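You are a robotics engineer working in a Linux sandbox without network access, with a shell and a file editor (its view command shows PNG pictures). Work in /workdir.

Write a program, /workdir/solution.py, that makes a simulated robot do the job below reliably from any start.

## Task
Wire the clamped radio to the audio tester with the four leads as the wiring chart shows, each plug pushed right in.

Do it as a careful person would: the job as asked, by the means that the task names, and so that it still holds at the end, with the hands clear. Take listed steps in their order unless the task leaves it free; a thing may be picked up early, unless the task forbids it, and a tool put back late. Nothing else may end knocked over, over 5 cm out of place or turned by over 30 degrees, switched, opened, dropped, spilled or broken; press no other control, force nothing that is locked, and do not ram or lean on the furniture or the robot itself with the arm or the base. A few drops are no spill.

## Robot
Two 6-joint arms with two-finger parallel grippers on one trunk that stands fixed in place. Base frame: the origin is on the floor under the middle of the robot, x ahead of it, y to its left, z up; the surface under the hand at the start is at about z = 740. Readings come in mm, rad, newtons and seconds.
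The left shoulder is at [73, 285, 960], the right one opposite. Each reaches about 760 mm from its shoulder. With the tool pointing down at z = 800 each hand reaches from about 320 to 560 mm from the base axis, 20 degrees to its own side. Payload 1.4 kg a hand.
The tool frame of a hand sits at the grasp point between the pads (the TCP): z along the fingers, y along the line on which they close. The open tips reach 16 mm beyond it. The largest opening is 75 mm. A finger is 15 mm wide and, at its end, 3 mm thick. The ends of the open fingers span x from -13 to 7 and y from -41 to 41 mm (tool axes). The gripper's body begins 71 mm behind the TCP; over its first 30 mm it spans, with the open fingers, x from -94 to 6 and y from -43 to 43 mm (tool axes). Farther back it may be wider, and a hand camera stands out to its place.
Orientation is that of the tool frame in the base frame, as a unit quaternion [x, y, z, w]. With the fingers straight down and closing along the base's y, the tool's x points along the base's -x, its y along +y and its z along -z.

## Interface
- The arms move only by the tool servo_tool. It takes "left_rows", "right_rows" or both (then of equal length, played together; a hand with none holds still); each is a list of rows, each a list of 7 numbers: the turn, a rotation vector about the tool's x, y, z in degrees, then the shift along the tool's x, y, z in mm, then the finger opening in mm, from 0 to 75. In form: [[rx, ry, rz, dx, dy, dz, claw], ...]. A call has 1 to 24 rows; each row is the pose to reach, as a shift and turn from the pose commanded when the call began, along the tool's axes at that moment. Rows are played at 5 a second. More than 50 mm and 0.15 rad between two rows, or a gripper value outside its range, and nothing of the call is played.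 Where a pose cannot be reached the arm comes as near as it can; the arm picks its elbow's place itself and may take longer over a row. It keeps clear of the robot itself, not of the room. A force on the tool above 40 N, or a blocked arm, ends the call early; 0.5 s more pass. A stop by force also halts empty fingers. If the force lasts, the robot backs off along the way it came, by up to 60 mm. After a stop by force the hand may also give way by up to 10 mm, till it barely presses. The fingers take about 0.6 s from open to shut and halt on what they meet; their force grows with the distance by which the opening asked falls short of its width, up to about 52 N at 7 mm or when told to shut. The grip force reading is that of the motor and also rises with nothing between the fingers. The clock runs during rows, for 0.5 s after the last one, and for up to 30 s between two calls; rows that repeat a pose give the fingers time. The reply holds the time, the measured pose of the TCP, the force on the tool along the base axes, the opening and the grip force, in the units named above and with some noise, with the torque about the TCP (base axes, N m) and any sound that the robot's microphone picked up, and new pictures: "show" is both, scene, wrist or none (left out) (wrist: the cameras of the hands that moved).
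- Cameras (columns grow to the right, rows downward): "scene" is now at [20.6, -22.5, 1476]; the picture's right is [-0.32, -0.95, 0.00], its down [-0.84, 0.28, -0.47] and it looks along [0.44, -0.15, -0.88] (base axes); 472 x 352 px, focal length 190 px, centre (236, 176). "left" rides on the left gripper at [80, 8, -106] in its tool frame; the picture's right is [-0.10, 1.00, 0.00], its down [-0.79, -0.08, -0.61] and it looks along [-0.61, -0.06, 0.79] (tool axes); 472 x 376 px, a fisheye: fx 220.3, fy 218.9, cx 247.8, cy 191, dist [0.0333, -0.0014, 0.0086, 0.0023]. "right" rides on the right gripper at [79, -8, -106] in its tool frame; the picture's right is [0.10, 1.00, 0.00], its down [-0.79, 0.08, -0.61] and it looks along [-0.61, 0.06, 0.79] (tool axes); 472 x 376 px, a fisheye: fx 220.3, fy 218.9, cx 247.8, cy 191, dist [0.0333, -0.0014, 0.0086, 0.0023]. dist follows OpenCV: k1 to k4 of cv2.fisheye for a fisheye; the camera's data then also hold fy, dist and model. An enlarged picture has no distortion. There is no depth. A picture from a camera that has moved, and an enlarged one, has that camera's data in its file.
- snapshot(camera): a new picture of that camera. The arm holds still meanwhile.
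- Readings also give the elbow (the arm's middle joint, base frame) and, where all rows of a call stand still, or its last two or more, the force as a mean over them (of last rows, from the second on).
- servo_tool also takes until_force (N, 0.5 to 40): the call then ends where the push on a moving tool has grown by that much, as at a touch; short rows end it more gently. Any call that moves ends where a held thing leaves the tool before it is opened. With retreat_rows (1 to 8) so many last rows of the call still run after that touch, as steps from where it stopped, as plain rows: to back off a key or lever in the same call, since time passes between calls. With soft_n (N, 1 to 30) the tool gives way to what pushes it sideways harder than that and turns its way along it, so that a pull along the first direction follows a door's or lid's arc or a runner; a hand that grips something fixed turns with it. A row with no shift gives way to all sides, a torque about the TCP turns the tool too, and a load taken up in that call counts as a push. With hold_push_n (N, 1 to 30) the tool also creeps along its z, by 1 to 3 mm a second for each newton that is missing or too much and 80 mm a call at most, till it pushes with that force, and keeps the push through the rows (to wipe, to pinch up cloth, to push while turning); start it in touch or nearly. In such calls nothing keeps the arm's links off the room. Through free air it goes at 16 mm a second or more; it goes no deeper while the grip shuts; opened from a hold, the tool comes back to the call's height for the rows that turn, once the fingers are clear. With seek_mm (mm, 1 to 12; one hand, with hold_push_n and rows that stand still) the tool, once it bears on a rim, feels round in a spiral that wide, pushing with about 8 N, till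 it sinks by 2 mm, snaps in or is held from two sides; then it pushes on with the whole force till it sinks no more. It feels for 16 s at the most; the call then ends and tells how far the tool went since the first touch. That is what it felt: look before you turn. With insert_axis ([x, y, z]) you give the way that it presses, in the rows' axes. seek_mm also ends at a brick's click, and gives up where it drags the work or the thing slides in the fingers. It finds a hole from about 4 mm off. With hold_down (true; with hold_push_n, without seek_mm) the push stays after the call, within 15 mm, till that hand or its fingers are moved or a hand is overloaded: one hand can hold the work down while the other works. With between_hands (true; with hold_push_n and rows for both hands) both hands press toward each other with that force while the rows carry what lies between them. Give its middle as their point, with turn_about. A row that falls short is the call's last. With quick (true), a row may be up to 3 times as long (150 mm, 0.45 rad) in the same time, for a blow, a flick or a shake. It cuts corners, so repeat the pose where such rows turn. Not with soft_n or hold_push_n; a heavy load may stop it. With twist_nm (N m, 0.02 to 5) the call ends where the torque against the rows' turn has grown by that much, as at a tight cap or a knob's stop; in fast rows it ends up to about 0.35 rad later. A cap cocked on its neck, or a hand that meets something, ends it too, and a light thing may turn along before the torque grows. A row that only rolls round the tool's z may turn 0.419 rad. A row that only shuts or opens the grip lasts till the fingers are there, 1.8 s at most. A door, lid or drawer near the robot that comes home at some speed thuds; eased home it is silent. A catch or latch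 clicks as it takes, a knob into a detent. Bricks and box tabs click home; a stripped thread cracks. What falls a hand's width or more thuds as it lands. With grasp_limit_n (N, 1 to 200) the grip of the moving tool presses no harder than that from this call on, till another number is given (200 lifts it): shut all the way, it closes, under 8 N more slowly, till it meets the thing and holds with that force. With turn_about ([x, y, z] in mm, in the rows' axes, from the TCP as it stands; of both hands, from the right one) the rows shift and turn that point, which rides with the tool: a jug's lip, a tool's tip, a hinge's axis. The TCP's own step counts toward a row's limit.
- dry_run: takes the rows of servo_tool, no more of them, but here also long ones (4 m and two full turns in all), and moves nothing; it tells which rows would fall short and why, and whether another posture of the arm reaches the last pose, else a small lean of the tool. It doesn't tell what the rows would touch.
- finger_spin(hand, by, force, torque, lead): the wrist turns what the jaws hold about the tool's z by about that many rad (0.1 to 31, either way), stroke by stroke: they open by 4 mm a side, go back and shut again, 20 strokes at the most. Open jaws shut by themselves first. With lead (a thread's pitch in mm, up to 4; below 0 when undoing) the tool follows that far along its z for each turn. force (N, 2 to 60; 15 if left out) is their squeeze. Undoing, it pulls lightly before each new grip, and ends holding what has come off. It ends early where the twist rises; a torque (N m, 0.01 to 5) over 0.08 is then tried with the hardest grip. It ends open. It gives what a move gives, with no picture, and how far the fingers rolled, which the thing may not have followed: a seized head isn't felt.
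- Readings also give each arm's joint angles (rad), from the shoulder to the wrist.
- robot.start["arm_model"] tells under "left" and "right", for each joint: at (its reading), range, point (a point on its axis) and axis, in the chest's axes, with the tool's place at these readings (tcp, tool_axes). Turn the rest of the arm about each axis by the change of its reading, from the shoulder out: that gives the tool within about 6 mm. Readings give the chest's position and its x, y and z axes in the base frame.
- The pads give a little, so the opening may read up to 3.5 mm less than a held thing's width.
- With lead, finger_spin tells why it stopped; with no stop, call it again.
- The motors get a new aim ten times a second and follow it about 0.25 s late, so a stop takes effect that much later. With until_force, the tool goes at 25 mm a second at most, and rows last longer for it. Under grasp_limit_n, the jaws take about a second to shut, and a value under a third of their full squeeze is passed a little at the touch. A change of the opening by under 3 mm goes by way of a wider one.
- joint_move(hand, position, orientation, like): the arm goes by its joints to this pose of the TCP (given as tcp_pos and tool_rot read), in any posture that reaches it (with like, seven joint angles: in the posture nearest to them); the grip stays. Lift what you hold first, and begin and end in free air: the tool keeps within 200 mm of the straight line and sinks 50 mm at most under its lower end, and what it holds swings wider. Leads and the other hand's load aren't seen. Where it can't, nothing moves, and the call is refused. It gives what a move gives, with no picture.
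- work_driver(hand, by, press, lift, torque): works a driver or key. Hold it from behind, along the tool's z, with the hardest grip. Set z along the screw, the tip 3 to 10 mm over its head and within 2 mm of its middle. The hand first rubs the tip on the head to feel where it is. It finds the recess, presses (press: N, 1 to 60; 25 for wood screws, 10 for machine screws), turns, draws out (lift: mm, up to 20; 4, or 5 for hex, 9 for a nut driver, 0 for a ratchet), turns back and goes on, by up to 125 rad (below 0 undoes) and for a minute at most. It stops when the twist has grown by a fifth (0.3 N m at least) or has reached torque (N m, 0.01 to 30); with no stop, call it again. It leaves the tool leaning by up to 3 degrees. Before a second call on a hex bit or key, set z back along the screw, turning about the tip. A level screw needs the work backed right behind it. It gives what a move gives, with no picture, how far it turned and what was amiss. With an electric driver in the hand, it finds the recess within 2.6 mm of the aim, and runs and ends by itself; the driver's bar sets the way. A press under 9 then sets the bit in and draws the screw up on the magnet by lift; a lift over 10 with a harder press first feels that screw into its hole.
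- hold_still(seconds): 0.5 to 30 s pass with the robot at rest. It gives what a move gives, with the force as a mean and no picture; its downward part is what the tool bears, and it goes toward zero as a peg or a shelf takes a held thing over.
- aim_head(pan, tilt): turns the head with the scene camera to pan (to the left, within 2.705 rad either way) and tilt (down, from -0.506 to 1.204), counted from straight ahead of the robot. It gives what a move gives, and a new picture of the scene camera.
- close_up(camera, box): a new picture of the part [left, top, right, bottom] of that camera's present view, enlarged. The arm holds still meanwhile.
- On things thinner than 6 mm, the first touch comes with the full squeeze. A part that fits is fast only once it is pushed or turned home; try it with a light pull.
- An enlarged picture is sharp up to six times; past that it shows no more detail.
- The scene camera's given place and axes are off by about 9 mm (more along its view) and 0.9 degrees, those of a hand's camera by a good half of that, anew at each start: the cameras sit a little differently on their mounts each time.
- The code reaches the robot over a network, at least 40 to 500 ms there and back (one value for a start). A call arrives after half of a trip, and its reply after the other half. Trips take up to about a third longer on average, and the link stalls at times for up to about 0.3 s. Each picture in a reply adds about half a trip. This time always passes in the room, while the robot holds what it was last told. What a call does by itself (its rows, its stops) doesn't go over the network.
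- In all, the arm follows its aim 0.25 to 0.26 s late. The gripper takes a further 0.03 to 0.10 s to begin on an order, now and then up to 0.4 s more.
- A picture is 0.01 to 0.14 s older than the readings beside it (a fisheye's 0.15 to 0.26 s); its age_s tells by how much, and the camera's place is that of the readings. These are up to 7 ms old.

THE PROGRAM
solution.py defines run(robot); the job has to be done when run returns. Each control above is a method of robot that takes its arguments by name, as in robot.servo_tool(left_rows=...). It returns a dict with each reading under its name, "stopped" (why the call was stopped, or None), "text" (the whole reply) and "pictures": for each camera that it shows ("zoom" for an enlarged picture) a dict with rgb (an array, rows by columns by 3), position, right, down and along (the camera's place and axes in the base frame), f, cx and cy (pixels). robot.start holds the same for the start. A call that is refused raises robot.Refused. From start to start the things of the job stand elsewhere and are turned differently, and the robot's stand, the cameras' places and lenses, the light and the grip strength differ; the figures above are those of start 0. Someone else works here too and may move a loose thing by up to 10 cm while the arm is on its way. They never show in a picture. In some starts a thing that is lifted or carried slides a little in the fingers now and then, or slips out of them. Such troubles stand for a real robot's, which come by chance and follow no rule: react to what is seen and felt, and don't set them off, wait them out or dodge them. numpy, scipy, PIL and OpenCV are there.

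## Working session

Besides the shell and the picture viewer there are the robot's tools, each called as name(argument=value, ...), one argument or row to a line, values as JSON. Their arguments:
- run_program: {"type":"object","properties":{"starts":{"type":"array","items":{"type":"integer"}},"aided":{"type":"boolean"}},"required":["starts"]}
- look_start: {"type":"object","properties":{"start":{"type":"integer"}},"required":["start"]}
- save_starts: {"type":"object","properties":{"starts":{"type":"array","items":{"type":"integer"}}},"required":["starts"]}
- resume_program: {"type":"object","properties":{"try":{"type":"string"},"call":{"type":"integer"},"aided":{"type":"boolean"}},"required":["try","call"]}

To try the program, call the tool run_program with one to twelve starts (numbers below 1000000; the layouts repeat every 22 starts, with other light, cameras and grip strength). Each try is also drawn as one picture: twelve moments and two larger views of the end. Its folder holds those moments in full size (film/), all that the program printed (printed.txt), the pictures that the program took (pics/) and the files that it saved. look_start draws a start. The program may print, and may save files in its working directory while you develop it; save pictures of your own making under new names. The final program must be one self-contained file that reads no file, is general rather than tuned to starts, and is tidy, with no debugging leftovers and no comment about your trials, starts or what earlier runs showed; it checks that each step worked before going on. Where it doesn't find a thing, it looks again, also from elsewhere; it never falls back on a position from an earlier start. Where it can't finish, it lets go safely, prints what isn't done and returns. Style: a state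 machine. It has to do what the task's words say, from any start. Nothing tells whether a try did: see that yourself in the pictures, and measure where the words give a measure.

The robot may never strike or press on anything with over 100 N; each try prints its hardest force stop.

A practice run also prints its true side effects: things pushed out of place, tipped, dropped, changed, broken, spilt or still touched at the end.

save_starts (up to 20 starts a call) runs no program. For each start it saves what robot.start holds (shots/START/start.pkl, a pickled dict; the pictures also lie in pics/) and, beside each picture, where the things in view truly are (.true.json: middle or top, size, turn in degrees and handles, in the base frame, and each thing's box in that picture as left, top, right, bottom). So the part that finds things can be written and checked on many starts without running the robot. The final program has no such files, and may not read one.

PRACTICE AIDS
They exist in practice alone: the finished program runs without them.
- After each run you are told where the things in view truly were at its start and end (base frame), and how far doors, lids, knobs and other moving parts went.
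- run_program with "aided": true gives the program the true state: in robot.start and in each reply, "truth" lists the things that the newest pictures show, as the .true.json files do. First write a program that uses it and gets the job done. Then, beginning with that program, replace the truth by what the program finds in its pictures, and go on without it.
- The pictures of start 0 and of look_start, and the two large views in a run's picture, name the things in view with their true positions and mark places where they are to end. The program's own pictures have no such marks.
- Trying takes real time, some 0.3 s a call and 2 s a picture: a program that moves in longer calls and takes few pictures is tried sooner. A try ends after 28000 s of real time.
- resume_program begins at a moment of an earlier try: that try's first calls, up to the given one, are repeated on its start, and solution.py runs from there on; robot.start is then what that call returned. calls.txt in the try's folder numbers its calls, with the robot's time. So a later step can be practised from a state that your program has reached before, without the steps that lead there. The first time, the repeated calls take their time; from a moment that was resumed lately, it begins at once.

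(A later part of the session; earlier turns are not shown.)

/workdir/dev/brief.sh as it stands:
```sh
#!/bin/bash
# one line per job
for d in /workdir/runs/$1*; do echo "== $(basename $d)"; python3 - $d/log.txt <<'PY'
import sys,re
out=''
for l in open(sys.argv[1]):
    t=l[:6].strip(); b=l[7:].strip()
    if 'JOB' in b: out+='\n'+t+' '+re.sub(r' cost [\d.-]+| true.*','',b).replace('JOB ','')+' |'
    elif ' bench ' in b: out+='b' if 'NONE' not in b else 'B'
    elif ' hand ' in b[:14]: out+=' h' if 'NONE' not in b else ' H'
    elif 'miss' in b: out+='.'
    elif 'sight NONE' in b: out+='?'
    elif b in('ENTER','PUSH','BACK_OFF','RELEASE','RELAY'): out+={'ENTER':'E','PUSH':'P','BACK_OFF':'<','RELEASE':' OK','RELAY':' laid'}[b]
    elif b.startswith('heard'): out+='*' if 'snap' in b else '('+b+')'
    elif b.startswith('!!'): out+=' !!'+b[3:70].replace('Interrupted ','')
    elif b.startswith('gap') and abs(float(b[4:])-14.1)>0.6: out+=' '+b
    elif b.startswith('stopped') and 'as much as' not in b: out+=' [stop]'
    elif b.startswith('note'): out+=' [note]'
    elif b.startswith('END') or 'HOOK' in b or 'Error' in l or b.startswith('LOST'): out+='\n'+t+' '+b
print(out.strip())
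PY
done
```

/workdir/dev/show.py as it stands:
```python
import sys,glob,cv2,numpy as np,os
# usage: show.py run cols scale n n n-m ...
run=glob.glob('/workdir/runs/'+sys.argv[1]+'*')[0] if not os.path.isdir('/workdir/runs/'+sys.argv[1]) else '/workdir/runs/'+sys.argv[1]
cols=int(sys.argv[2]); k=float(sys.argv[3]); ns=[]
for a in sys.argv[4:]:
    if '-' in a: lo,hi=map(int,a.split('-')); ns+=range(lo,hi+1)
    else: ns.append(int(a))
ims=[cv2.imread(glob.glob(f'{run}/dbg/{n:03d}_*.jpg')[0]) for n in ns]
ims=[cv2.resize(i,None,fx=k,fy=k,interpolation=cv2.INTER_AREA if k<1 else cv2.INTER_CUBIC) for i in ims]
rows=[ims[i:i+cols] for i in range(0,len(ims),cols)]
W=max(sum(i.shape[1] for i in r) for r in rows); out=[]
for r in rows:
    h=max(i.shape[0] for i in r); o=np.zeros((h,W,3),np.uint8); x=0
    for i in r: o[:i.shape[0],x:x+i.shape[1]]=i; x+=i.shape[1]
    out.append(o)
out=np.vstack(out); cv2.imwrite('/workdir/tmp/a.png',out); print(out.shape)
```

View /workdir/tmp/a.png

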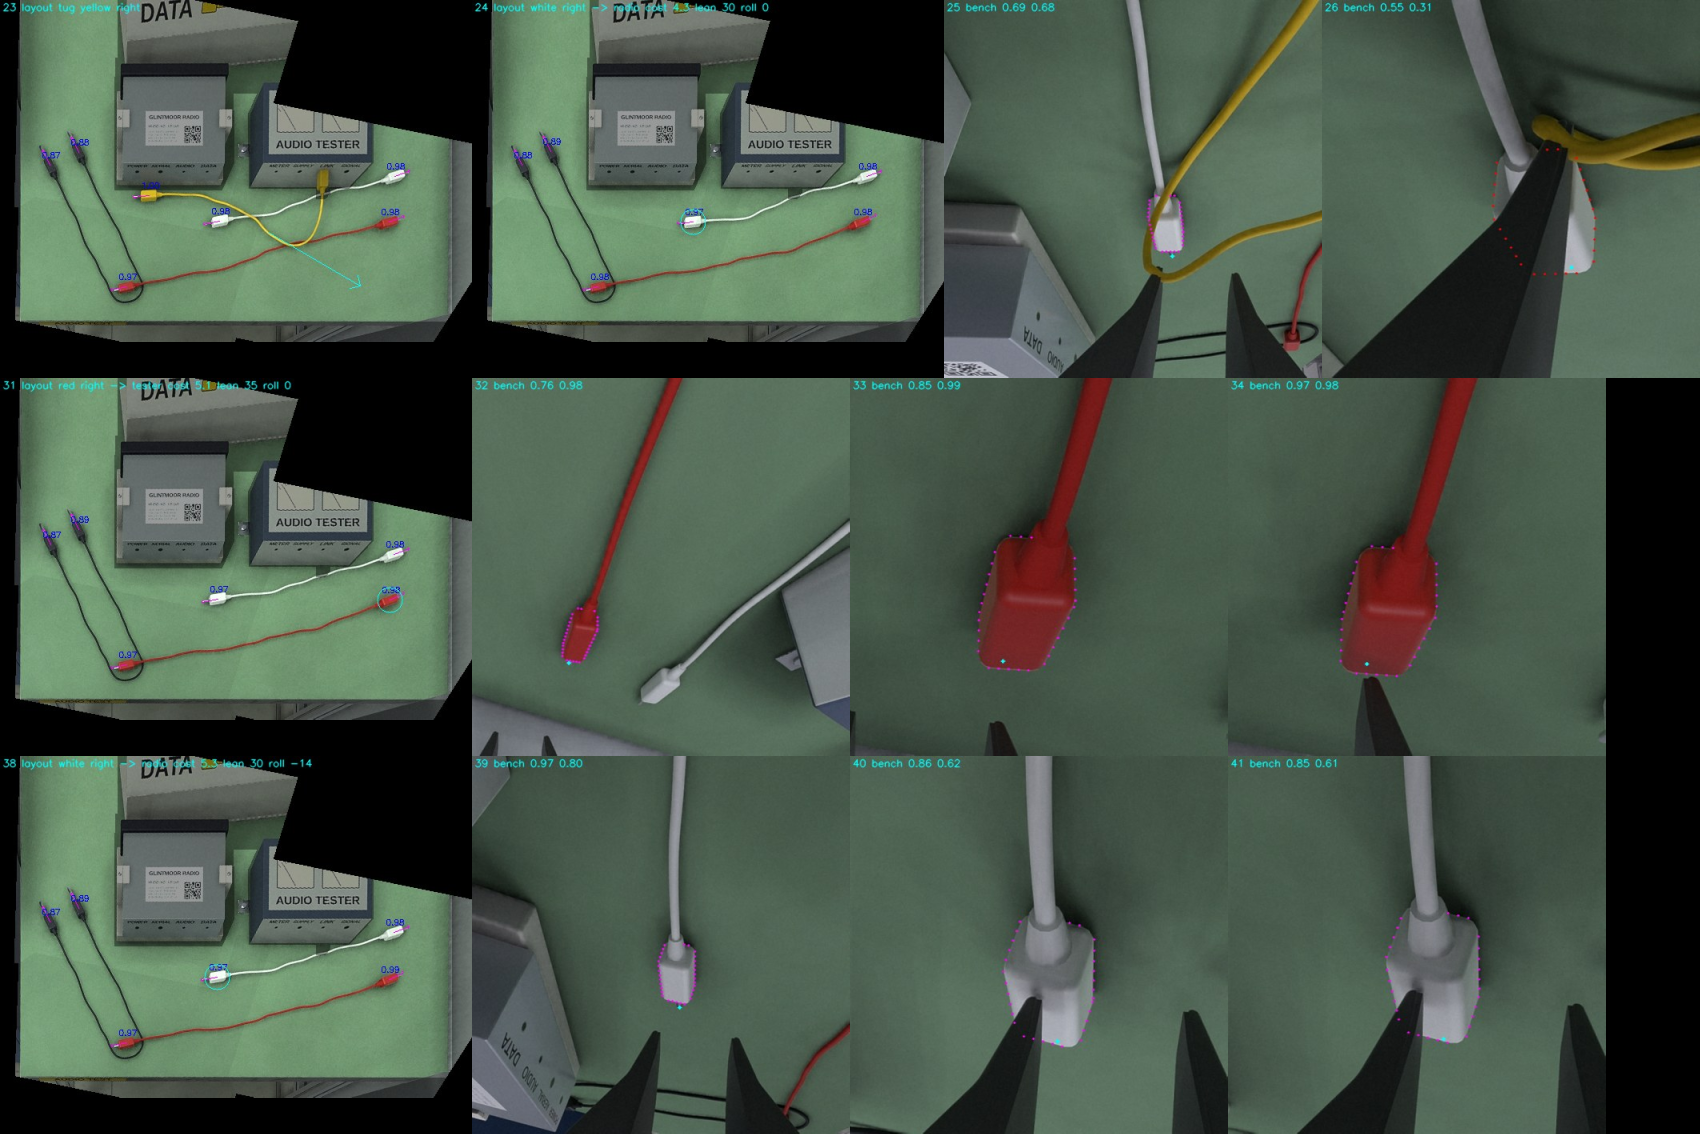

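```bash
cd /workdir && cat > dev/t_lag.py <<'E'
import pickle, numpy as np, sys, glob
np.set_printoptions(precision=1, suppress=True, linewidth=230)
for d in sorted(glob.glob(f'runs/{sys.argv[1]}*')):
    M=[m for m in pickle.load(open(d+'/dbg/moves.pkl','rb')) if all(m[k] is not None for k in('aim','q','q0','goal'))]
    for side in ('right','left'):
      for state in ('grasp','line_up'):
        S=[m for m in M if m['side']==side and m['state']==state]
        if len(S)<4: continue
        lag=np.array([m['aim']-m['q'] for m in S])*1e3; mv=np.array([m['q']-m['q0'] for m in S])*1e3
        ok=(np.abs(lag[:,:3]).max(1)<28)&(np.abs(lag[:,3:]).max(1)<40)
        out=[]
        for j in range(6):
            g=ok&(np.abs(mv[:,j])>3)
            p,n=lag[g&(mv[:,j]>0),j],lag[g&(mv[:,j]<0),j]
            f=lambda v:'%5.1f±%3.1f(%2d)'%(np.median(v),1.48*np.median(np.abs(v-np.median(v))),len(v)) if len(v) else ' '*13
            out.append(f(p)+f(n))
        print(d[-7:],side[0],state[:4],'%d/%d'%(ok.sum(),len(S)),' |'.join(out))
E
python3 dev/t_lag.py 018; head -c 600 runs/018_start29/calls.txt; bash dev/brief.sh 018 | cut -c1-200
```

```text
start23 r gras 19/33   8.9±2.9( 7)  0.6±3.9( 5) |  7.1±2.8(13)-12.3±7.2( 3) |  7.8±5.5(14)  3.1±3.5( 4) | 12.1±31.5( 2)  6.0±11.0(14) |  2.9±2.4( 4)-35.7±2.7( 6) | 21.9±6.1( 6) -5.3±11.0( 8)
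start23 r line 10/15               -2.8±2.6( 8) |  6.1±2.3( 6)-27.5±0.0( 1) |  5.2±4.8( 2) -7.2±3.9( 7) |  1.4±3.6( 3) 20.9±19.8( 5) |-14.0±15.1( 2)-27.9±15.1( 7) | 16.6±0.0( 1) -0.7±6.4( 8)
start23 l gras 4/4  11.0±3.4( 2)              |  2.1±5.8( 4)              |  6.9±4.5( 4)              |              -7.3±2.1( 4) | -0.2±10.6( 2)              | 10.6±3.5( 3)-11.1±0.0( 1)
start25 r gras 22/25   1.0±3.9( 4) -3.3±3.3( 8) |  8.4±4.1(18)-13.5±1.4( 4) |  6.7±5.1(14) -3.3±3.1( 7) | 21.4±5.6( 4) -1.0±11.3(17) |  6.8±5.3( 7) -2.8±1.4( 8) |  4.3±6.3(10) -6.8±3.7( 5)
start25 r line 19/20   2.6±1.3( 3) -2.2±2.4(12) |  5.7±3.9(12)-11.5±8.6( 3) |  7.6±6.4( 5) -3.3±4.8(13) |  1.3±11.2( 7)-12.1±7.1(10) |  7.4±1.3( 4) -2.0±1.3(11) |  1.8±2.2( 5) -5.4±4.4( 8)
start25 l gras 9/16   5.4±1.8( 4)  2.8±1.3( 2) | 15.1±11.3( 5) 10.3±0.0( 1) | 10.2±0.9( 3)  0.5±5.9( 5) | -0.6±7.2( 2) -2.1±16.2( 5) |  7.6±0.0( 1) -9.5±1.6( 4) |  7.0±0.8( 3) -6.7±6.6( 5)
start29 r gras 23/38   4.0±3.7( 7) -5.8±3.7(13) | 10.3±5.8(21)              |  5.4±3.8(15) -4.2±6.7( 5) |  3.0±3.0( 2) -5.1±13.8(19) |  2.5±4.5( 7) -5.1±5.2(11) |  4.3±3.7( 7) -5.5±7.8( 9)
start29 r line 41/112   1.4±2.4(15) -5.5±1.4(13) |  9.1±4.4(24)-11.8±0.8( 4) |  8.4±3.3( 6) -2.5±4.3(28) | -1.5±3.9(13)-15.3±3.9(26) | -0.2±3.3( 7) -5.2±4.2(22) |  6.3±3.0(17) -0.9±2.4( 9)
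start34 r gras 21/38   3.3±2.7( 9) -4.1±1.5(10) |  9.3±6.3(18) -9.0±0.0( 1) |  6.7±7.1(15) -6.2±6.2( 3) | -3.2±15.4( 3)-13.5±7.3(17) |  0.9±4.5( 8)-12.9±4.8( 9) |  5.5±4.3( 9) -7.2±4.5( 9)
start34 r line 23/23   1.5±3.0( 9) -4.5±1.3(10) |  7.4±4.5(13)-11.4±6.1( 5) |  7.4±2.7( 6) -2.2±5.8(16) | -4.7±6.9(12)-16.6±5.3(10) | -0.2±4.8(15) -9.0±5.8( 6) |  7.9±3.2( 4) -5.9±7.2( 7)
1 1.6 s servo_tool
2 3.2 s servo_tool
3 4.5 s aim_head
4 4.7 s close_up
5 5.0 s close_up
6 5.2 s close_up
7 7.5 s servo_tool
8 8.4 s servo_tool
9 8.5 s close_up
10 10.2 s servo_tool
11 10.3 s close_up
12 12.9 s servo_tool
13 13.0 s close_up
14 14.5 s servo_tool
15 17.4 s servo_tool
16 17.5 s close_up
17 17.7 s close_up
18 17.9 s close_up
19 18.1 s close_up
20 18.3 s close_up
21 27.1 s servo_tool
22 28.1 s servo_tool
23 28.3 s close_up
24 30.1 s servo_tool
25 30.3 s close_up
26 31.7 s servo_tool
27 31.9 s close_up
28 33.3 s servo_tool
29 35.5 s servo_tool
30 38.6 s servo_tool
31 39.6 s servo_to== 018_start23
16.9 [4] white right -> tester lean 20 roll 7 at [ 402.4 -205.2] -90 |bbbb h...E.P*. OK [stop] !!choose stopped in row 10 (right hand): the arm was bloc
57.0 [15] white left -> radio lean 35 roll 0 at [391.9 109.8] 60 |bbb h....E.P.*. OK
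103.7 [28] yellow right -> tester lean 30 roll 0 at [ 340.9 -301.2] -96 |bbb h....E.P.* [stop]. OK
145.6 [40] yellow right -> radio lean 35 roll 0 at [325.9 129.3] 90 |bbbbbb !!grasp the fingers do not get down to the plug
170.7 [47] yellow right -> radio lean 35 roll 0 at [322.9 129.3] 78 |bbbb h...E.P.*. OK
216.1 [59] red right -> tester lean 35 roll 0 at [ 337.9 -394.2] -78 |bbbbbb !!grasp the fingers do not get down to the plug
236.2 [66] red right -> tester lean 35 roll 0 at [ 337.9 -397.2] -78 |bbbb h.....E.P*. OK
276.8 [79] red right -> radio lean 35 roll 0 at [279.4 120.3] 108 |bbbb h.....E.P.*. OK
328.3 [93] black left -> tester RELAY lean 35 roll 0 at [421.9 217.8] -30 |bbb laid
358.3 [97] black right -> tester lean 30 roll 21 at [363.4 189.3] -42 |bBBBBB !!grasp the fingers do not get down to the plug
384.7 [104] black right -> tester lean 30 roll 21 at [364.9 190.8] -42 |bBBBb !!grasp the fingers do not get down to the plug [stop] !!choose stopped in row 19 (right hand): the arm was bloc
411.4 [110] tug black left [301.1 252.2] -> [266.3  55.2] | gap 0.8 !!tug no cable is between the fingers
430.9 [111] tug black left [300.3 257.1] -> [500.3 257.1] | gap 1.6
454.8 [112] tug black left [471.9 198. ] -> [271.9 198. ] | !!tug no cable is between the fingers
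477.7 END seated 6 rounds 23 calls 348 pics 146 real 921 cpu 114
== 018_start25
17.2 [5] white right -> tester lean 35 roll 0 at [ 371.2 -278.8] -90 |bbb h...E.P*. OK
57.1 [15] white left -> radio lean 35 roll 0 at [375.7  79.7] 54 |bbbb h...E.P*. OK
100.8 [27] tug yellow right [ 396.4 -331.5] -> [ 264.8 -379.4] | gap 0.0 !!tug no cable is between the fingers
119.0 [28] red right -> tester lean 30 roll 21 at [ 417.7 -329.8] -90 |bbbb h....E.P*. OK
160.8 [40] red right -> radio lean 25 roll -14 at [387.7 175.7] 90 |bbbb h.....E.P*. OK
207.4 [53] yellow right -> tester lean 35 roll 0 at [ 393.7 -407.8] -90 |bbb h...E.P.< h..E.P*. OK
257.0 [68] tug yellow right [ 329.7 -215. ] -> [ 284.7 -292.9] | gap 1.6
281.8 [69] yellow right -> radio lean 35 roll 0 at [ 336.7 -109.3] 48 |bbbbb !!grasp the fingers do not get down to the plug
304.1 [75] yellow right -> radio lean 35 roll 0 at [ 339.7 -104.8] 48 |bbbbb !!grasp the fingers do not get down to the plug
327.1 [81] tug yellow right [ 279.6 -198.1] -> [ 314.4 -395. ] | gap 1.0 !!tug no cable is between the fingers
348.8 [82] tug yellow right [ 276.6 -195.3] -> [ 311.3 -392.2] | gap 1.5
374.7 [83] yellow right -> radio lean 35 roll 0 at [ 324.7 -265.3] 72 |bbbb h.....E.P*. OK
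420.2 [96] black left -> tester RELAY lean 40 roll -7 at [645.7 195.2] -24 |bbBBB laid
452.9 [102] black right -> tester lean 30 roll 21 at [359.2 186.2] -42 |bbBBb h.....E.P*. OK
500.4 [116] black left -> radio lean 20 roll -21 at [525.7 196.7] 30 |bbbbbb !!grasp the fingers do not get down to the plug
523.2 [123] black left -> radio lean 30 roll -21 at [530.2 195.2] 24 |bBbbb !!grasp the fingers do not get down to the plug
545.1 END seated 7 rounds 23 calls 394 pics 166 real 1120 cpu 126
== 018_start29
17.4 [4] yellow right -> tester lean 30 roll 7 at [ 458.4 -479.1] -90 |bbb h.....E.P*. OK
60.7 [16] yellow right -> radio lean 35 roll -14 at [456.9 -39.6] 90 |bbbbb h...E.P.* [stop]. OK
108.4 [29] white right -> radio lean 35 roll 0 at [ 404.4 -135.6] 72 |bbBBB !!grasp the fingers do not get down to the plug
133.4 [35] white right -> radio lean 35 roll 0 at [ 405.9 -135.6] 72 |bbb h...E.P*. OK
174.7 [45] white right -> tester lean 35 roll 0 at [ 320.4 -396.6] -90 |bbb h.......E.P*. OK
219.2 [59] red right -> tester lean 35 roll 0 at [ 296.4 -572.1] -90 |bbb h.......E.P*. OK
263.9 [73] red right -> radio lean 35 roll 0 at [339.9 -47.1] 84 |bbbbbb !!grasp the fingers do not get down to the plug
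292.0 [80] red right -> radio lean 35 roll 0 at [338.4 -44.1] 78 |bbbb h.......E.P*. OK
344.0 [95] black right -> tester lean 40 roll 0 at [566.4  66.9] 18 |bbbb h.......E.< h.......E.P.< h.......E.< h.......E.< h.......E.< h.......E.< h.......E.< h.......E.< h.......E.< !!back_off the p
520.5 [182] black right -> tester lean 35 roll 0 at [ 417.9 -431.1] -18 |bbbbb !!grasp the fingers do not get down to the plug
541.2 [188] black right -> tester lean 35 roll 0 at [ 417.9 -431.1] -18 |bbbb h.....E.< h..E.P.< h.....E.< h..E.P.< h....E.< h..E.< h..E.P.< h.....E.P.< h...E.< !!back_off the plug does not go in
668.8 [245] black right -> tester lean 35 roll 0 at [ 413.4 -434.1] -18 |bbb h....E.< h..E.< h..E.P.< h....E.P.*. OK
740.4 [272] black right -> radio lean 25 roll -7 at [509.4  65.4] 54 |bbb h....E.P.*. OK
788.1 END seated 8 rounds 19 calls 671 pics 315 real 2073 cpu 149
== 018_start34
18.1 [5] yellow right -> radio lean 35 roll -21 at [471.9 -79.7] 90 |bbb [stop] !!grasp stopped in row 1 (right hand): the force on the t
42.2 [9] yellow right -> tester lean 25 roll 7 at [ 482.4 -504.2] -90 |bbbb h......E.P*. OK
84.7 [23] tug yellow right [ 412.5 -299.1] -> [ 312.5 -472.3] | gap 1.1 [stop] !!choose stopped in row 6 (right hand): the force on the (heard pop)
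112.4 [24] white right -> radio lean 30 roll 0 at [ 432.9 -210.2] 96 |bBBBBB !!grasp the fingers do not get down to the plug
138.5 [31] red right -> tester lean 35 roll 0 at [ 432.9 -526.7] -66 |(heard thud, thud)bbbbbb !!grasp the fingers do not get down to the plug
158.6 [38] white right -> radio lean 30 roll -14 at [ 434.4 -202.7] 102 |bbbbb [stop] !!grasp stopped in row 1 (right hand): the force on the t
187.2 [44] red right -> tester lean 35 roll 0 at [ 429.9 -525.2] -66 |bbbbbb !!grasp the fingers do not get down to the plug
208.6 [51] tug white right [ 443.4 -280.7] -> [ 358.9 -311.5] | gap 1.9
230.1 [52] white right -> radio lean 35 roll 0 at [ 377.4 -231.2] 78 |bbbbb h......E.P*. OK
277.6 [67] white right -> tester lean 35 roll 0 at [ 408.9 -387.2] -66 |bbbb h.....E.P.< h....E.P.< H !!back_off the plug is not seen in the fingers
338.5 [88] white right -> tester lean 35 roll 0 at [ 414.9 -309.2] -24 |bbb h...E.P*. OK
374.7 [98] tug red right [ 397.7 -434.6] -> [ 307.7 -434.6] | gap 2.4
395.6 [99] red right -> radio lean 35 roll 0 at [311.4 -31.7] 102 |bbb h...E.P*. OK
438.4 [109] red right -> tester lean 35 roll 0 at [ 359.4 -480.2] -78 |bbbb h...E.P*. OK
475.9 [120] black right -> tester lean 35 roll -7 at [563.4  56.8] 24 |b !!grasp out of reach
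495.2 END seated 5 rounds 23 calls 373 pics 157 real 1035 cpu 115
```

```bash
cd /workdir && cat > dev/t_moves.py <<'E'
import pickle, numpy as np, sys, glob
np.set_printoptions(precision=1, suppress=True, linewidth=230)
M=pickle.load(open(glob.glob(f'runs/{sys.argv[1]}')[0]+'/dbg/moves.pkl','rb'))
rs=[tuple(map(int,a.split('-'))) for a in sys.argv[2:]]
f=lambda v:' '.join('%4.0f'%(x*1e3) for x in v)
for m in M:
    if any(a<=m['n']<=b for a,b in rs) and all(m[k] is not None for k in('aim','q','q0','goal')):
        print(m['n'],m['state'][:2],m['side'][0],'moved',f(m['q']-m['q0']),'| lag',f(m['aim']-m['q']),'| sag',f(m['sag']),'|',m['err'], np.round(m['q'],1) if '-q' in sys.argv[0] else '')
E
python3 dev/t_moves.py 018_start23 30-48 59-68; echo; python3 dev/t_moves.py 018_start29 28-34 47-56 73-79 99-106; grep -E "\[(4[0-6])\]" runs/018_start23/log.txt | cut -c1-170
```

```text
30 gr r moved   -8   42   20  -63   -2   -1 | lag    1    8    3    2  -12    6 | sag   -0   -2   -1    1   -2   -1 | [ 0.  -2.2  0. ] 
33 li r moved  -11   41  -34  -31  -11  -31 | lag   -3    6   -7   -8   -4   -4 | sag    2   -2   -3    3   -4    0 | [-1.1  0.7 -0.5] 
34 li r moved   -6   27  -45    9    4   -8 | lag   -5    5   -3    1   -4   -4 | sag    1   -2   -2    0   -1    1 | [1.1 0.6 0.6] 
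35 li r moved   -4    1   -1    2   -4   -2 | lag   -5   -8   11   -1   -5    7 | sag    0   -3    0   -1   -3    2 | [1.5 0.7 0.6] 
41 gr r moved  -14  100   16  -84  -28  -29 | lag    2   -1    4    8  -36    8 | sag    0   -4    2   -1   -2    3 | [ 7.4 -4.  -4.1] 
42 gr r moved    4    1  -11    1  -10    2 | lag    9  -21    5   16  -32   23 | sag    3   -6    0    3   -7    7 | [ 6.4  1.1 -0.3] 
43 gr r moved    3   19   10  -47   -2    7 | lag   11   16   12   12  -36   23 | sag    4   -9    4    7  -12   12 | [7.5 3.  9. ] 
44 gr r moved    2    4   -7    3   -2    6 | lag   15   23   20   13  -36   28 | sag    5   -4    5   11  -17   14 | [ 8.1  3.2 10.5] 
45 gr r moved    2    4   -5   -1    1    8 | lag   19   28   26   16  -40   25 | sag    7    1    9   11  -20   17 | [ 8.2  3.3 10. ] 
48 gr r moved   -5  102   38  -71  -72  -47 | lag    3   -1    8   14  -36   14 | sag   10    6   13   12  -24   17 | [ -4.3  -6.  -13.2] 
60 gr r moved   -1  155   36 -176  -26  -13 | lag   -5    3   -3   43   -7   -9 | sag   10   -6    1   24  -23   22 | [ 2.8  7.  -2.9] 
61 gr r moved   -3  -14   -1   14   16    4 | lag   -5  -14   -7   47    1   -7 | sag    6   -7   -4   29  -18   17 | [5.6 2.5 1. ] 
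62 gr r moved   -1   36    6  -40   12   -0 | lag   -8   33    5   17   -4   -2 | sag    5   -5   -4   30  -14   13 | [5.2 0.9 7.9] 
63 gr r moved    1    0    1   -1    6   -3 | lag   -8   37   16    6  -20   -1 | sag    3   -1   -3   27  -14   10 | [ 6.9 -0.5  9. ] 
64 gr r moved   -3   -4    7   -9   -0  -12 | lag  -17   49   18   -2  -35   -1 | sag    1    4    1   22  -17   10 | [6.2 0.9 9.8] 
67 gr r moved    9  182   24 -142    6   42 | lag   -1    9   -2   31    2   -8 | sag   -3    9    4   17  -20   10 | [-2.5  3.9 -7.1] 
68 gr r moved   -2   53   13  -72    1  -16 | lag   -3    8    4   26    6  -16 | sag   -5    4   -0   22  -16    5 | [-0.3  0.9 -3.4] 

30 gr r moved  -15  125   59 -156  -23  -61 | lag   -7    2   -0   48  -20  -15 | sag   -2   -2   -2   -4   -0    1 | [10.5  1.5 -0. ] 
31 gr r moved   -7   69   -5  -58  -10  -12 | lag   -9    1  -12   52  -20  -17 | sag   -2   -5   -3    1   -5   -3 | [9.  2.2 0.7] 
32 gr r moved    1    1   -1   -1    0    9 | lag   -6  -20   -6   57  -21  -13 | sag   -3   -6   -5    5   -8   -5 | [9.5 3.1 1.1] 
33 gr r moved   -3   -2    0   -0   -1   -0 | lag   -7  -22   -1   61  -17  -16 | sag   -4   -8   -5   10  -10   -9 | [9.8 2.7 1.5] 
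47 gr r moved   -5   70    1  -74    3  -10 | lag  -17   -1   -6   34   11  -29 | sag   -5   -8  -12   30  -10  -11 | [ 4.1  3.1 -0.8] 
50 li r moved  -44   95 -100   25  -77   -3 | lag   -5   10  -31   68   -8  -13 | sag   -8   -9  -11   30   -7  -15 | [ 2.5 -1.4  2.6] 
51 li r moved    6   29  -61   38   21    7 | lag    1    7  -20   54   -1   -8 | sag   -5   -6  -16   30   -2  -14 | [ 4.9 -2.3  2.7] 
52 li r moved    6   -0   -1    0  -15   -1 | lag   -0   -2  -21   61  -11  -23 | sag   -4   -5  -15   30   -6  -15 | [4.6 1.2 2.3] 
53 li r moved    0    1   -2    1   12   -3 | lag   -5   -1  -17   60   -1  -18 | sag   -4   -5  -16   30   -4  -16 | [ 4.9 -1.2  2.4] 
54 li r moved   -4    2   -2    6  -11    4 | lag   -4   -1  -20   59  -10  -13 | sag   -5   -5  -16   30   -7  -15 | [3.6 0.1 1.5] 
55 li r moved   -1    3   -4    3   -1   -3 | lag   -6    1  -20   58   -4  -15 | sag   -4   -5  -16   30   -4  -16 | [3.7 0.2 1.5] 
74 gr r moved   -9  132   52 -159  -32  -63 | lag   -9   -2    7   34  -30  -14 | sag   -4   -3  -24   30   -1  -18 | [14.7  5.9  3.3] 
75 gr r moved  -17   -2    5   13   -7    3 | lag   -8  -23   -1   66  -30   -6 | sag   -4   -8  -19   30   -5  -15 | [8.6 2.5 2. ] 
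76 gr r moved    4   30    7  -64   -4   12 | lag    3   22   12   17  -27   -4 | sag   -3   -9  -14   30  -10  -13 | [11.9  7.  11.4] 
77 gr r moved   -3    3    0   -1   -8   -6 | lag   11   30   13   64  -23  -16 | sag   -3   -4   -9   30  -10  -11 | [12.6  5.1 11.4] 
78 gr r moved   -1    2   -2    1   -1   -4 | lag   17   36   22   64    1  -11 | sag    1    0   -4   30   -9  -11 | [13.3  5.1 11.4] 
101 li r moved  -31  122  108 -386 -140  103 | lag   -8  -20  -16   81   -5  -29 | sag    4  -10   10   29  -20    5 | [-4.7 10.9 -7. ] 
102 li r moved    2   24  -52   19   13   -2 | lag   -7  -19  -30  102    3  -38 | sag    1  -14    5   30  -15   -0 | [-2.3  6.4 -4.4] 
103 li r moved   -1  -21  -15   31    5  -20 | lag   -8  -30  -28   84    4  -26 | sag   -1  -19    0   30  -11   -5 | [0.3 2.4 1.6] 
104 li r moved   -0    2   -3   -2   -1    1 | lag   -6  -22  -34   90    8  -34 | sag   -1  -19   -5   30   -9  -10 | [0.8 2.2 1.3] 
105 li r moved   -0    0  -15    8    1  -10 | lag   -5  -19  -27   82   11  -30 | sag   -2  -20  -10   30   -6  -14 | [ 4.5 -0.4  4.3] 
106 li r moved    2    1   -2    0   12    1 | lag   -6  -23  -28   86    1  -35 | sag   -2  -20  -11   30   -4  -17 | [ 4.6 -1.9  3.8] 
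 145.6 [40] JOB yellow right -> radio cost 4.4 lean 35 roll 0 at [325.9 129.3] 90 true 327 127 747 yaw 90 tilt 90
 157.0   [41] bench  q 0.89 0.98 at [328.6 129.7 753.1] 91 rel [  0.8   9.6 -58.5   0.8   0.4   2.1]  true 327 127 747 yaw 90 tilt 90
 158.6   [42] bench  q 0.93 0.94 at [328.7 128.7 752.4] 91 rel [  4.3   8.1 -14.3   0.4  -0.9   0.5]  true 327 127 747 yaw 90 tilt 90
 159.9   [43] bench  q 0.95 0.94 at [327.2 129.8 753.2] 91 rel [  1.    8.3 -16.8   0.3  -0.4   0.3]  true 327 127 747 yaw 90 tilt 90
 161.3   [44] bench  q 0.93 0.88 at [326.1 130.1 751.4] 91 rel [ -1.7   9.7 -10.4   0.5  -0.    0.2]  true 327 127 747 yaw 90 tilt 90
 162.3   [45] bench  q 0.86 0.87 at [325.5 130.4 751.4] 91 rel [ -1.9   9.3 -10.1   0.5  -0.    0.3]  true 327 127 747 yaw 90 tilt 90
 163.4   [46] bench  q 0.86 0.87 at [324.9 131.  751.1] 91 rel [-2.   9.4 -9.9  0.2  0.1  0.5]  true 327 127 747 yaw 90 tilt 90
```

```bash
cd /workdir && cat dev/t_plan2.py; python3 dev/show.py 018_start25 4 0.8 27 68 69 72 96 99 102 105 116 117 119 123
```

```text
import sys; sys.path.insert(0,'/workdir/dev')
from t_track import *
class FakeRobot:
    def __init__(s,n): s.start=pickle.load(open(f'/workdir/shots/{n%22}/start.pkl','rb'))
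def load_plan(f):
    d=pickle.load(open(f,'rb')); n=int(f.split('start')[1].split('/')[0]); R=FakeRobot(n)
    arms=[Arm(R,s) for s in ('right','left')]; b=Bench(*d['layout']['bench'])
    L=Layout.__new__(Layout); L.bench=b; L.rgb=d['layout']['rgb']; L.seen=d['layout']['seen']
    maps=colour_maps(L.rgb,np.array(MAT_RGB)); L.maps={c:(maps[c]*L.seen).astype(np.float32) for c in COLOURS}; L.bare=np.clip(maps["mat"]+maps["red"]+maps["yellow"],0,1).astype(np.float32)
    W=Workplace(b,{k:Panel(k,T) for k,T in d['panels'].items()}); W.sockets=d['sockets']; W.seated=d['seated']
    return Planner(W,L,arms)
if __name__=='__main__':
    run=glob.glob('/workdir/runs/'+sys.argv[1]+'*')[0]
    for n in sys.argv[2:]:
        P=load_plan(f'{run}/dbg/{int(n):03d}_layout.pkl'); t=time.time(); j=P.choose()
        print(n,type(j).__name__,j and (round(float(j.cost),1),j.colour,j.unit,j.arm.side,getattr(j,'spot',None) is not None and six(j.spot)),'%.1fs'%(time.time()-t))
(1134, 1812, 3)
```

View /workdir/tmp/a.png

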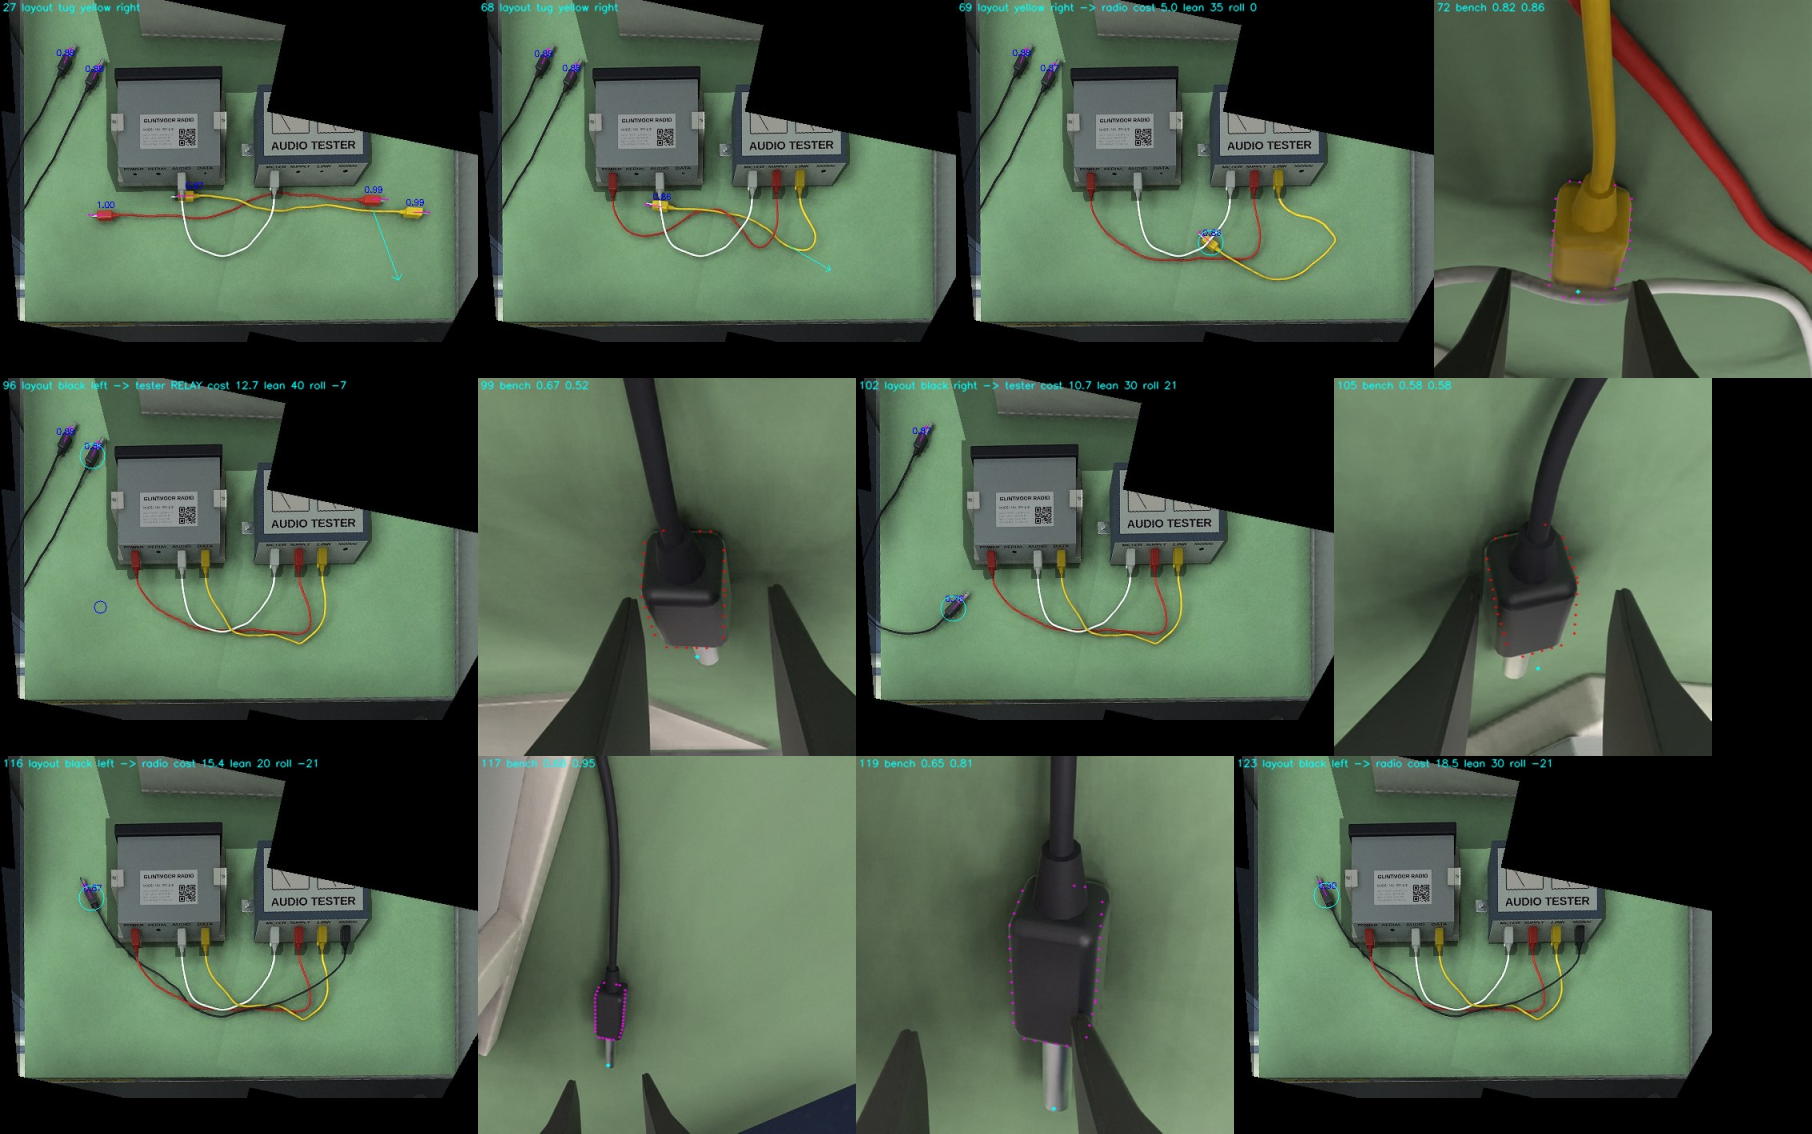

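```bash
cd /workdir && python3 dev/t_moves.py 018_start25 96-101 116-128; grep -E "\[(11[6-9]|12[0-9])\]" runs/018_start25/log.txt | cut -c1-150; grep -n -i "joint_move" -r dev/*.py | head
```

```text
97 gr l moved   -5  208 -238   81  -93 -129 | lag    4    7    5    4   -9    6 | sag    0    3   -2    2    0   -1 | [2.7 3.3 0.6] 
98 gr l moved   -6   17   30  -38   -9   -6 | lag    0    0   37  -24  -13   -1 | sag    2    1    2    0   -1    4 | [3.5 2.  2.9] 
99 gr l moved    5   -0   11  -18   -1    2 | lag    6  -18   32  -14   -8   13 | sag    3   -3    7   -5   -3    4 | [ 3.3 -0.8  1.1] 
100 gr l moved   -5    1   -1   -1   -2   -2 | lag    2  -15   26   10  -12    7 | sag    3   -6   12   -5   -3    6 | [3.2 1.5 0.8] 
117 gr l moved    9  184 -126  -64  -54  -67 | lag    5   23    1  -16  -10  -11 | sag    4   -7   15   -2   -4    6 | [ 0.7 -2.2  8.5] 
118 gr l moved   -1    3   -6    3   -3  -11 | lag    4   18   12   -5    0   -9 | sag    2   -3   13   -4   -3    1 | [ 2.8 -0.3  5.8] 
119 gr l moved   -4   -5   28  -46  -13   -4 | lag    6   59   27  -29   15  -12 | sag    3    1   14   -5   -2    0 | [ 6.3 -1.5 21.6] 
120 gr l moved    3    3   -6    4    3    1 | lag   11   76    1  -40   23  -10 | sag    4    6   15  -10    3   -2 | [ 4.5 -1.8 24. ] 
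121 gr l moved    2    8  -16   13    0  -10 | lag   10   76    9  -57   29   -8 | sag    5   11   14  -15    8   -3 | [ 5.  -1.6 23.3] 
124 gr l moved    5  214 -107  -92  -23  -41 | lag    5   24   -8  -22  -11   -7 | sag    6   16   16  -20   12   -1 | [-4.2  1.  -7.3] 
125 gr l moved   -4    7   -6   -2   -3    1 | lag    1   59   -4  -65  -14    7 | sag    5   12   11  -15    8   -0 | [-2.8  2.3  9.4] 
126 gr l moved   -6   -4   22  -35  -20   -0 | lag    7   56   16  -43    3    9 | sag    5   17   10  -20    5    0 | [0.1 0.  7.9] 
127 gr l moved   11  -22   52  -71   28    5 | lag   10   10   11    9    8    7 | sag    7   22    8  -23    9    2 | [9.2 0.5 7. ] 
 500.4 [116] JOB black left -> radio cost 15.4 lean 20 roll -21 at [525.7 196.7] 30 true 546 197 747 yaw 27 tilt 90
 510.7   [117] bench  q 0.66 0.95 at [553.8 187.8 743.4] 25 rel [ 15.  -25.6 -67.3  -7.9  -4.1  -6. ]  true 546 197 747 yaw 27 tilt 90
 512.6   [118] bench  q 0.71 0.82 at [552.  186.6 745.6] 24 rel [ -1.8   1.8 -23.8  -5.5  -5.5  -1.1]  true 548 194 747 yaw 25 tilt 90
 513.8   [119] bench  q 0.65 0.81 at [548.3 188.1 745.8] 24 rel [ -5.1   4.1 -23.1  -5.   -6.   -0.7]  true 548 194 747 yaw 25 tilt 90
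 515.3   [120] bench  q 0.55 0.84 at [550.3 187.7 743.3] 24 rel [ -4.    3.4 -24.4  -4.6  -5.6  -0.4]  true 548 194 747 yaw 25 tilt 90
 516.4   [121] bench  q 0.67 0.85 at [550.6 187.2 743.2] 24 rel [ -4.1   3.5 -24.2  -4.5  -5.9  -0.6]  true 549 193 747 yaw 25 tilt 90
 517.5   [122] bench  q 0.63 0.82 at [551.3 187.1 742.6] 24 rel [ -3.8   3.5 -24.3  -4.7  -6.4   0.3]  true 549 193 747 yaw 25 tilt 90
 523.2 [123] JOB black left -> radio cost 18.5 lean 30 roll -21 at [530.2 195.2] 24 true 548 194 747 yaw 23 tilt 90
 533.4   [124] bench  q 0.61 0.94 at [556.6 185.3 744.8] 21 rel [ 19.3 -20.5 -67.3  -7.   -3.6  -3.2]  true 548 194 747 yaw 23 tilt 90
 535.6   [125] bench NONE q 0.59 0.59 at [553.1 186.9 747.4] 23 rel [ 1.2 -0.  -8.  -6.1 -5.5  1.9]  true 548 193 747 yaw 23 tilt 90
 536.9   [126] bench  q 0.68 0.59 at [552.8 187.8 746.2] 22 rel [-0.4 -0.2 -8.  -5.7 -5.5  1. ]  true 548 192 747 yaw 23 tilt 90
 538.3   [127] bench  q 0.63 0.62 at [542.4 186.3 749.9] 22 rel [-9.8  2.4 -4.3 -2.7 -5.   1.3]  true 548 192 747 yaw 23 tilt 90
 539.6   [128] bench  q 0.72 0.59 at [540.2 186.1 753.4] 22 rel [-11.5   3.   -2.9  -1.   -1.3   0.4]  true 548 192 747 yaw 23 tilt 90
```

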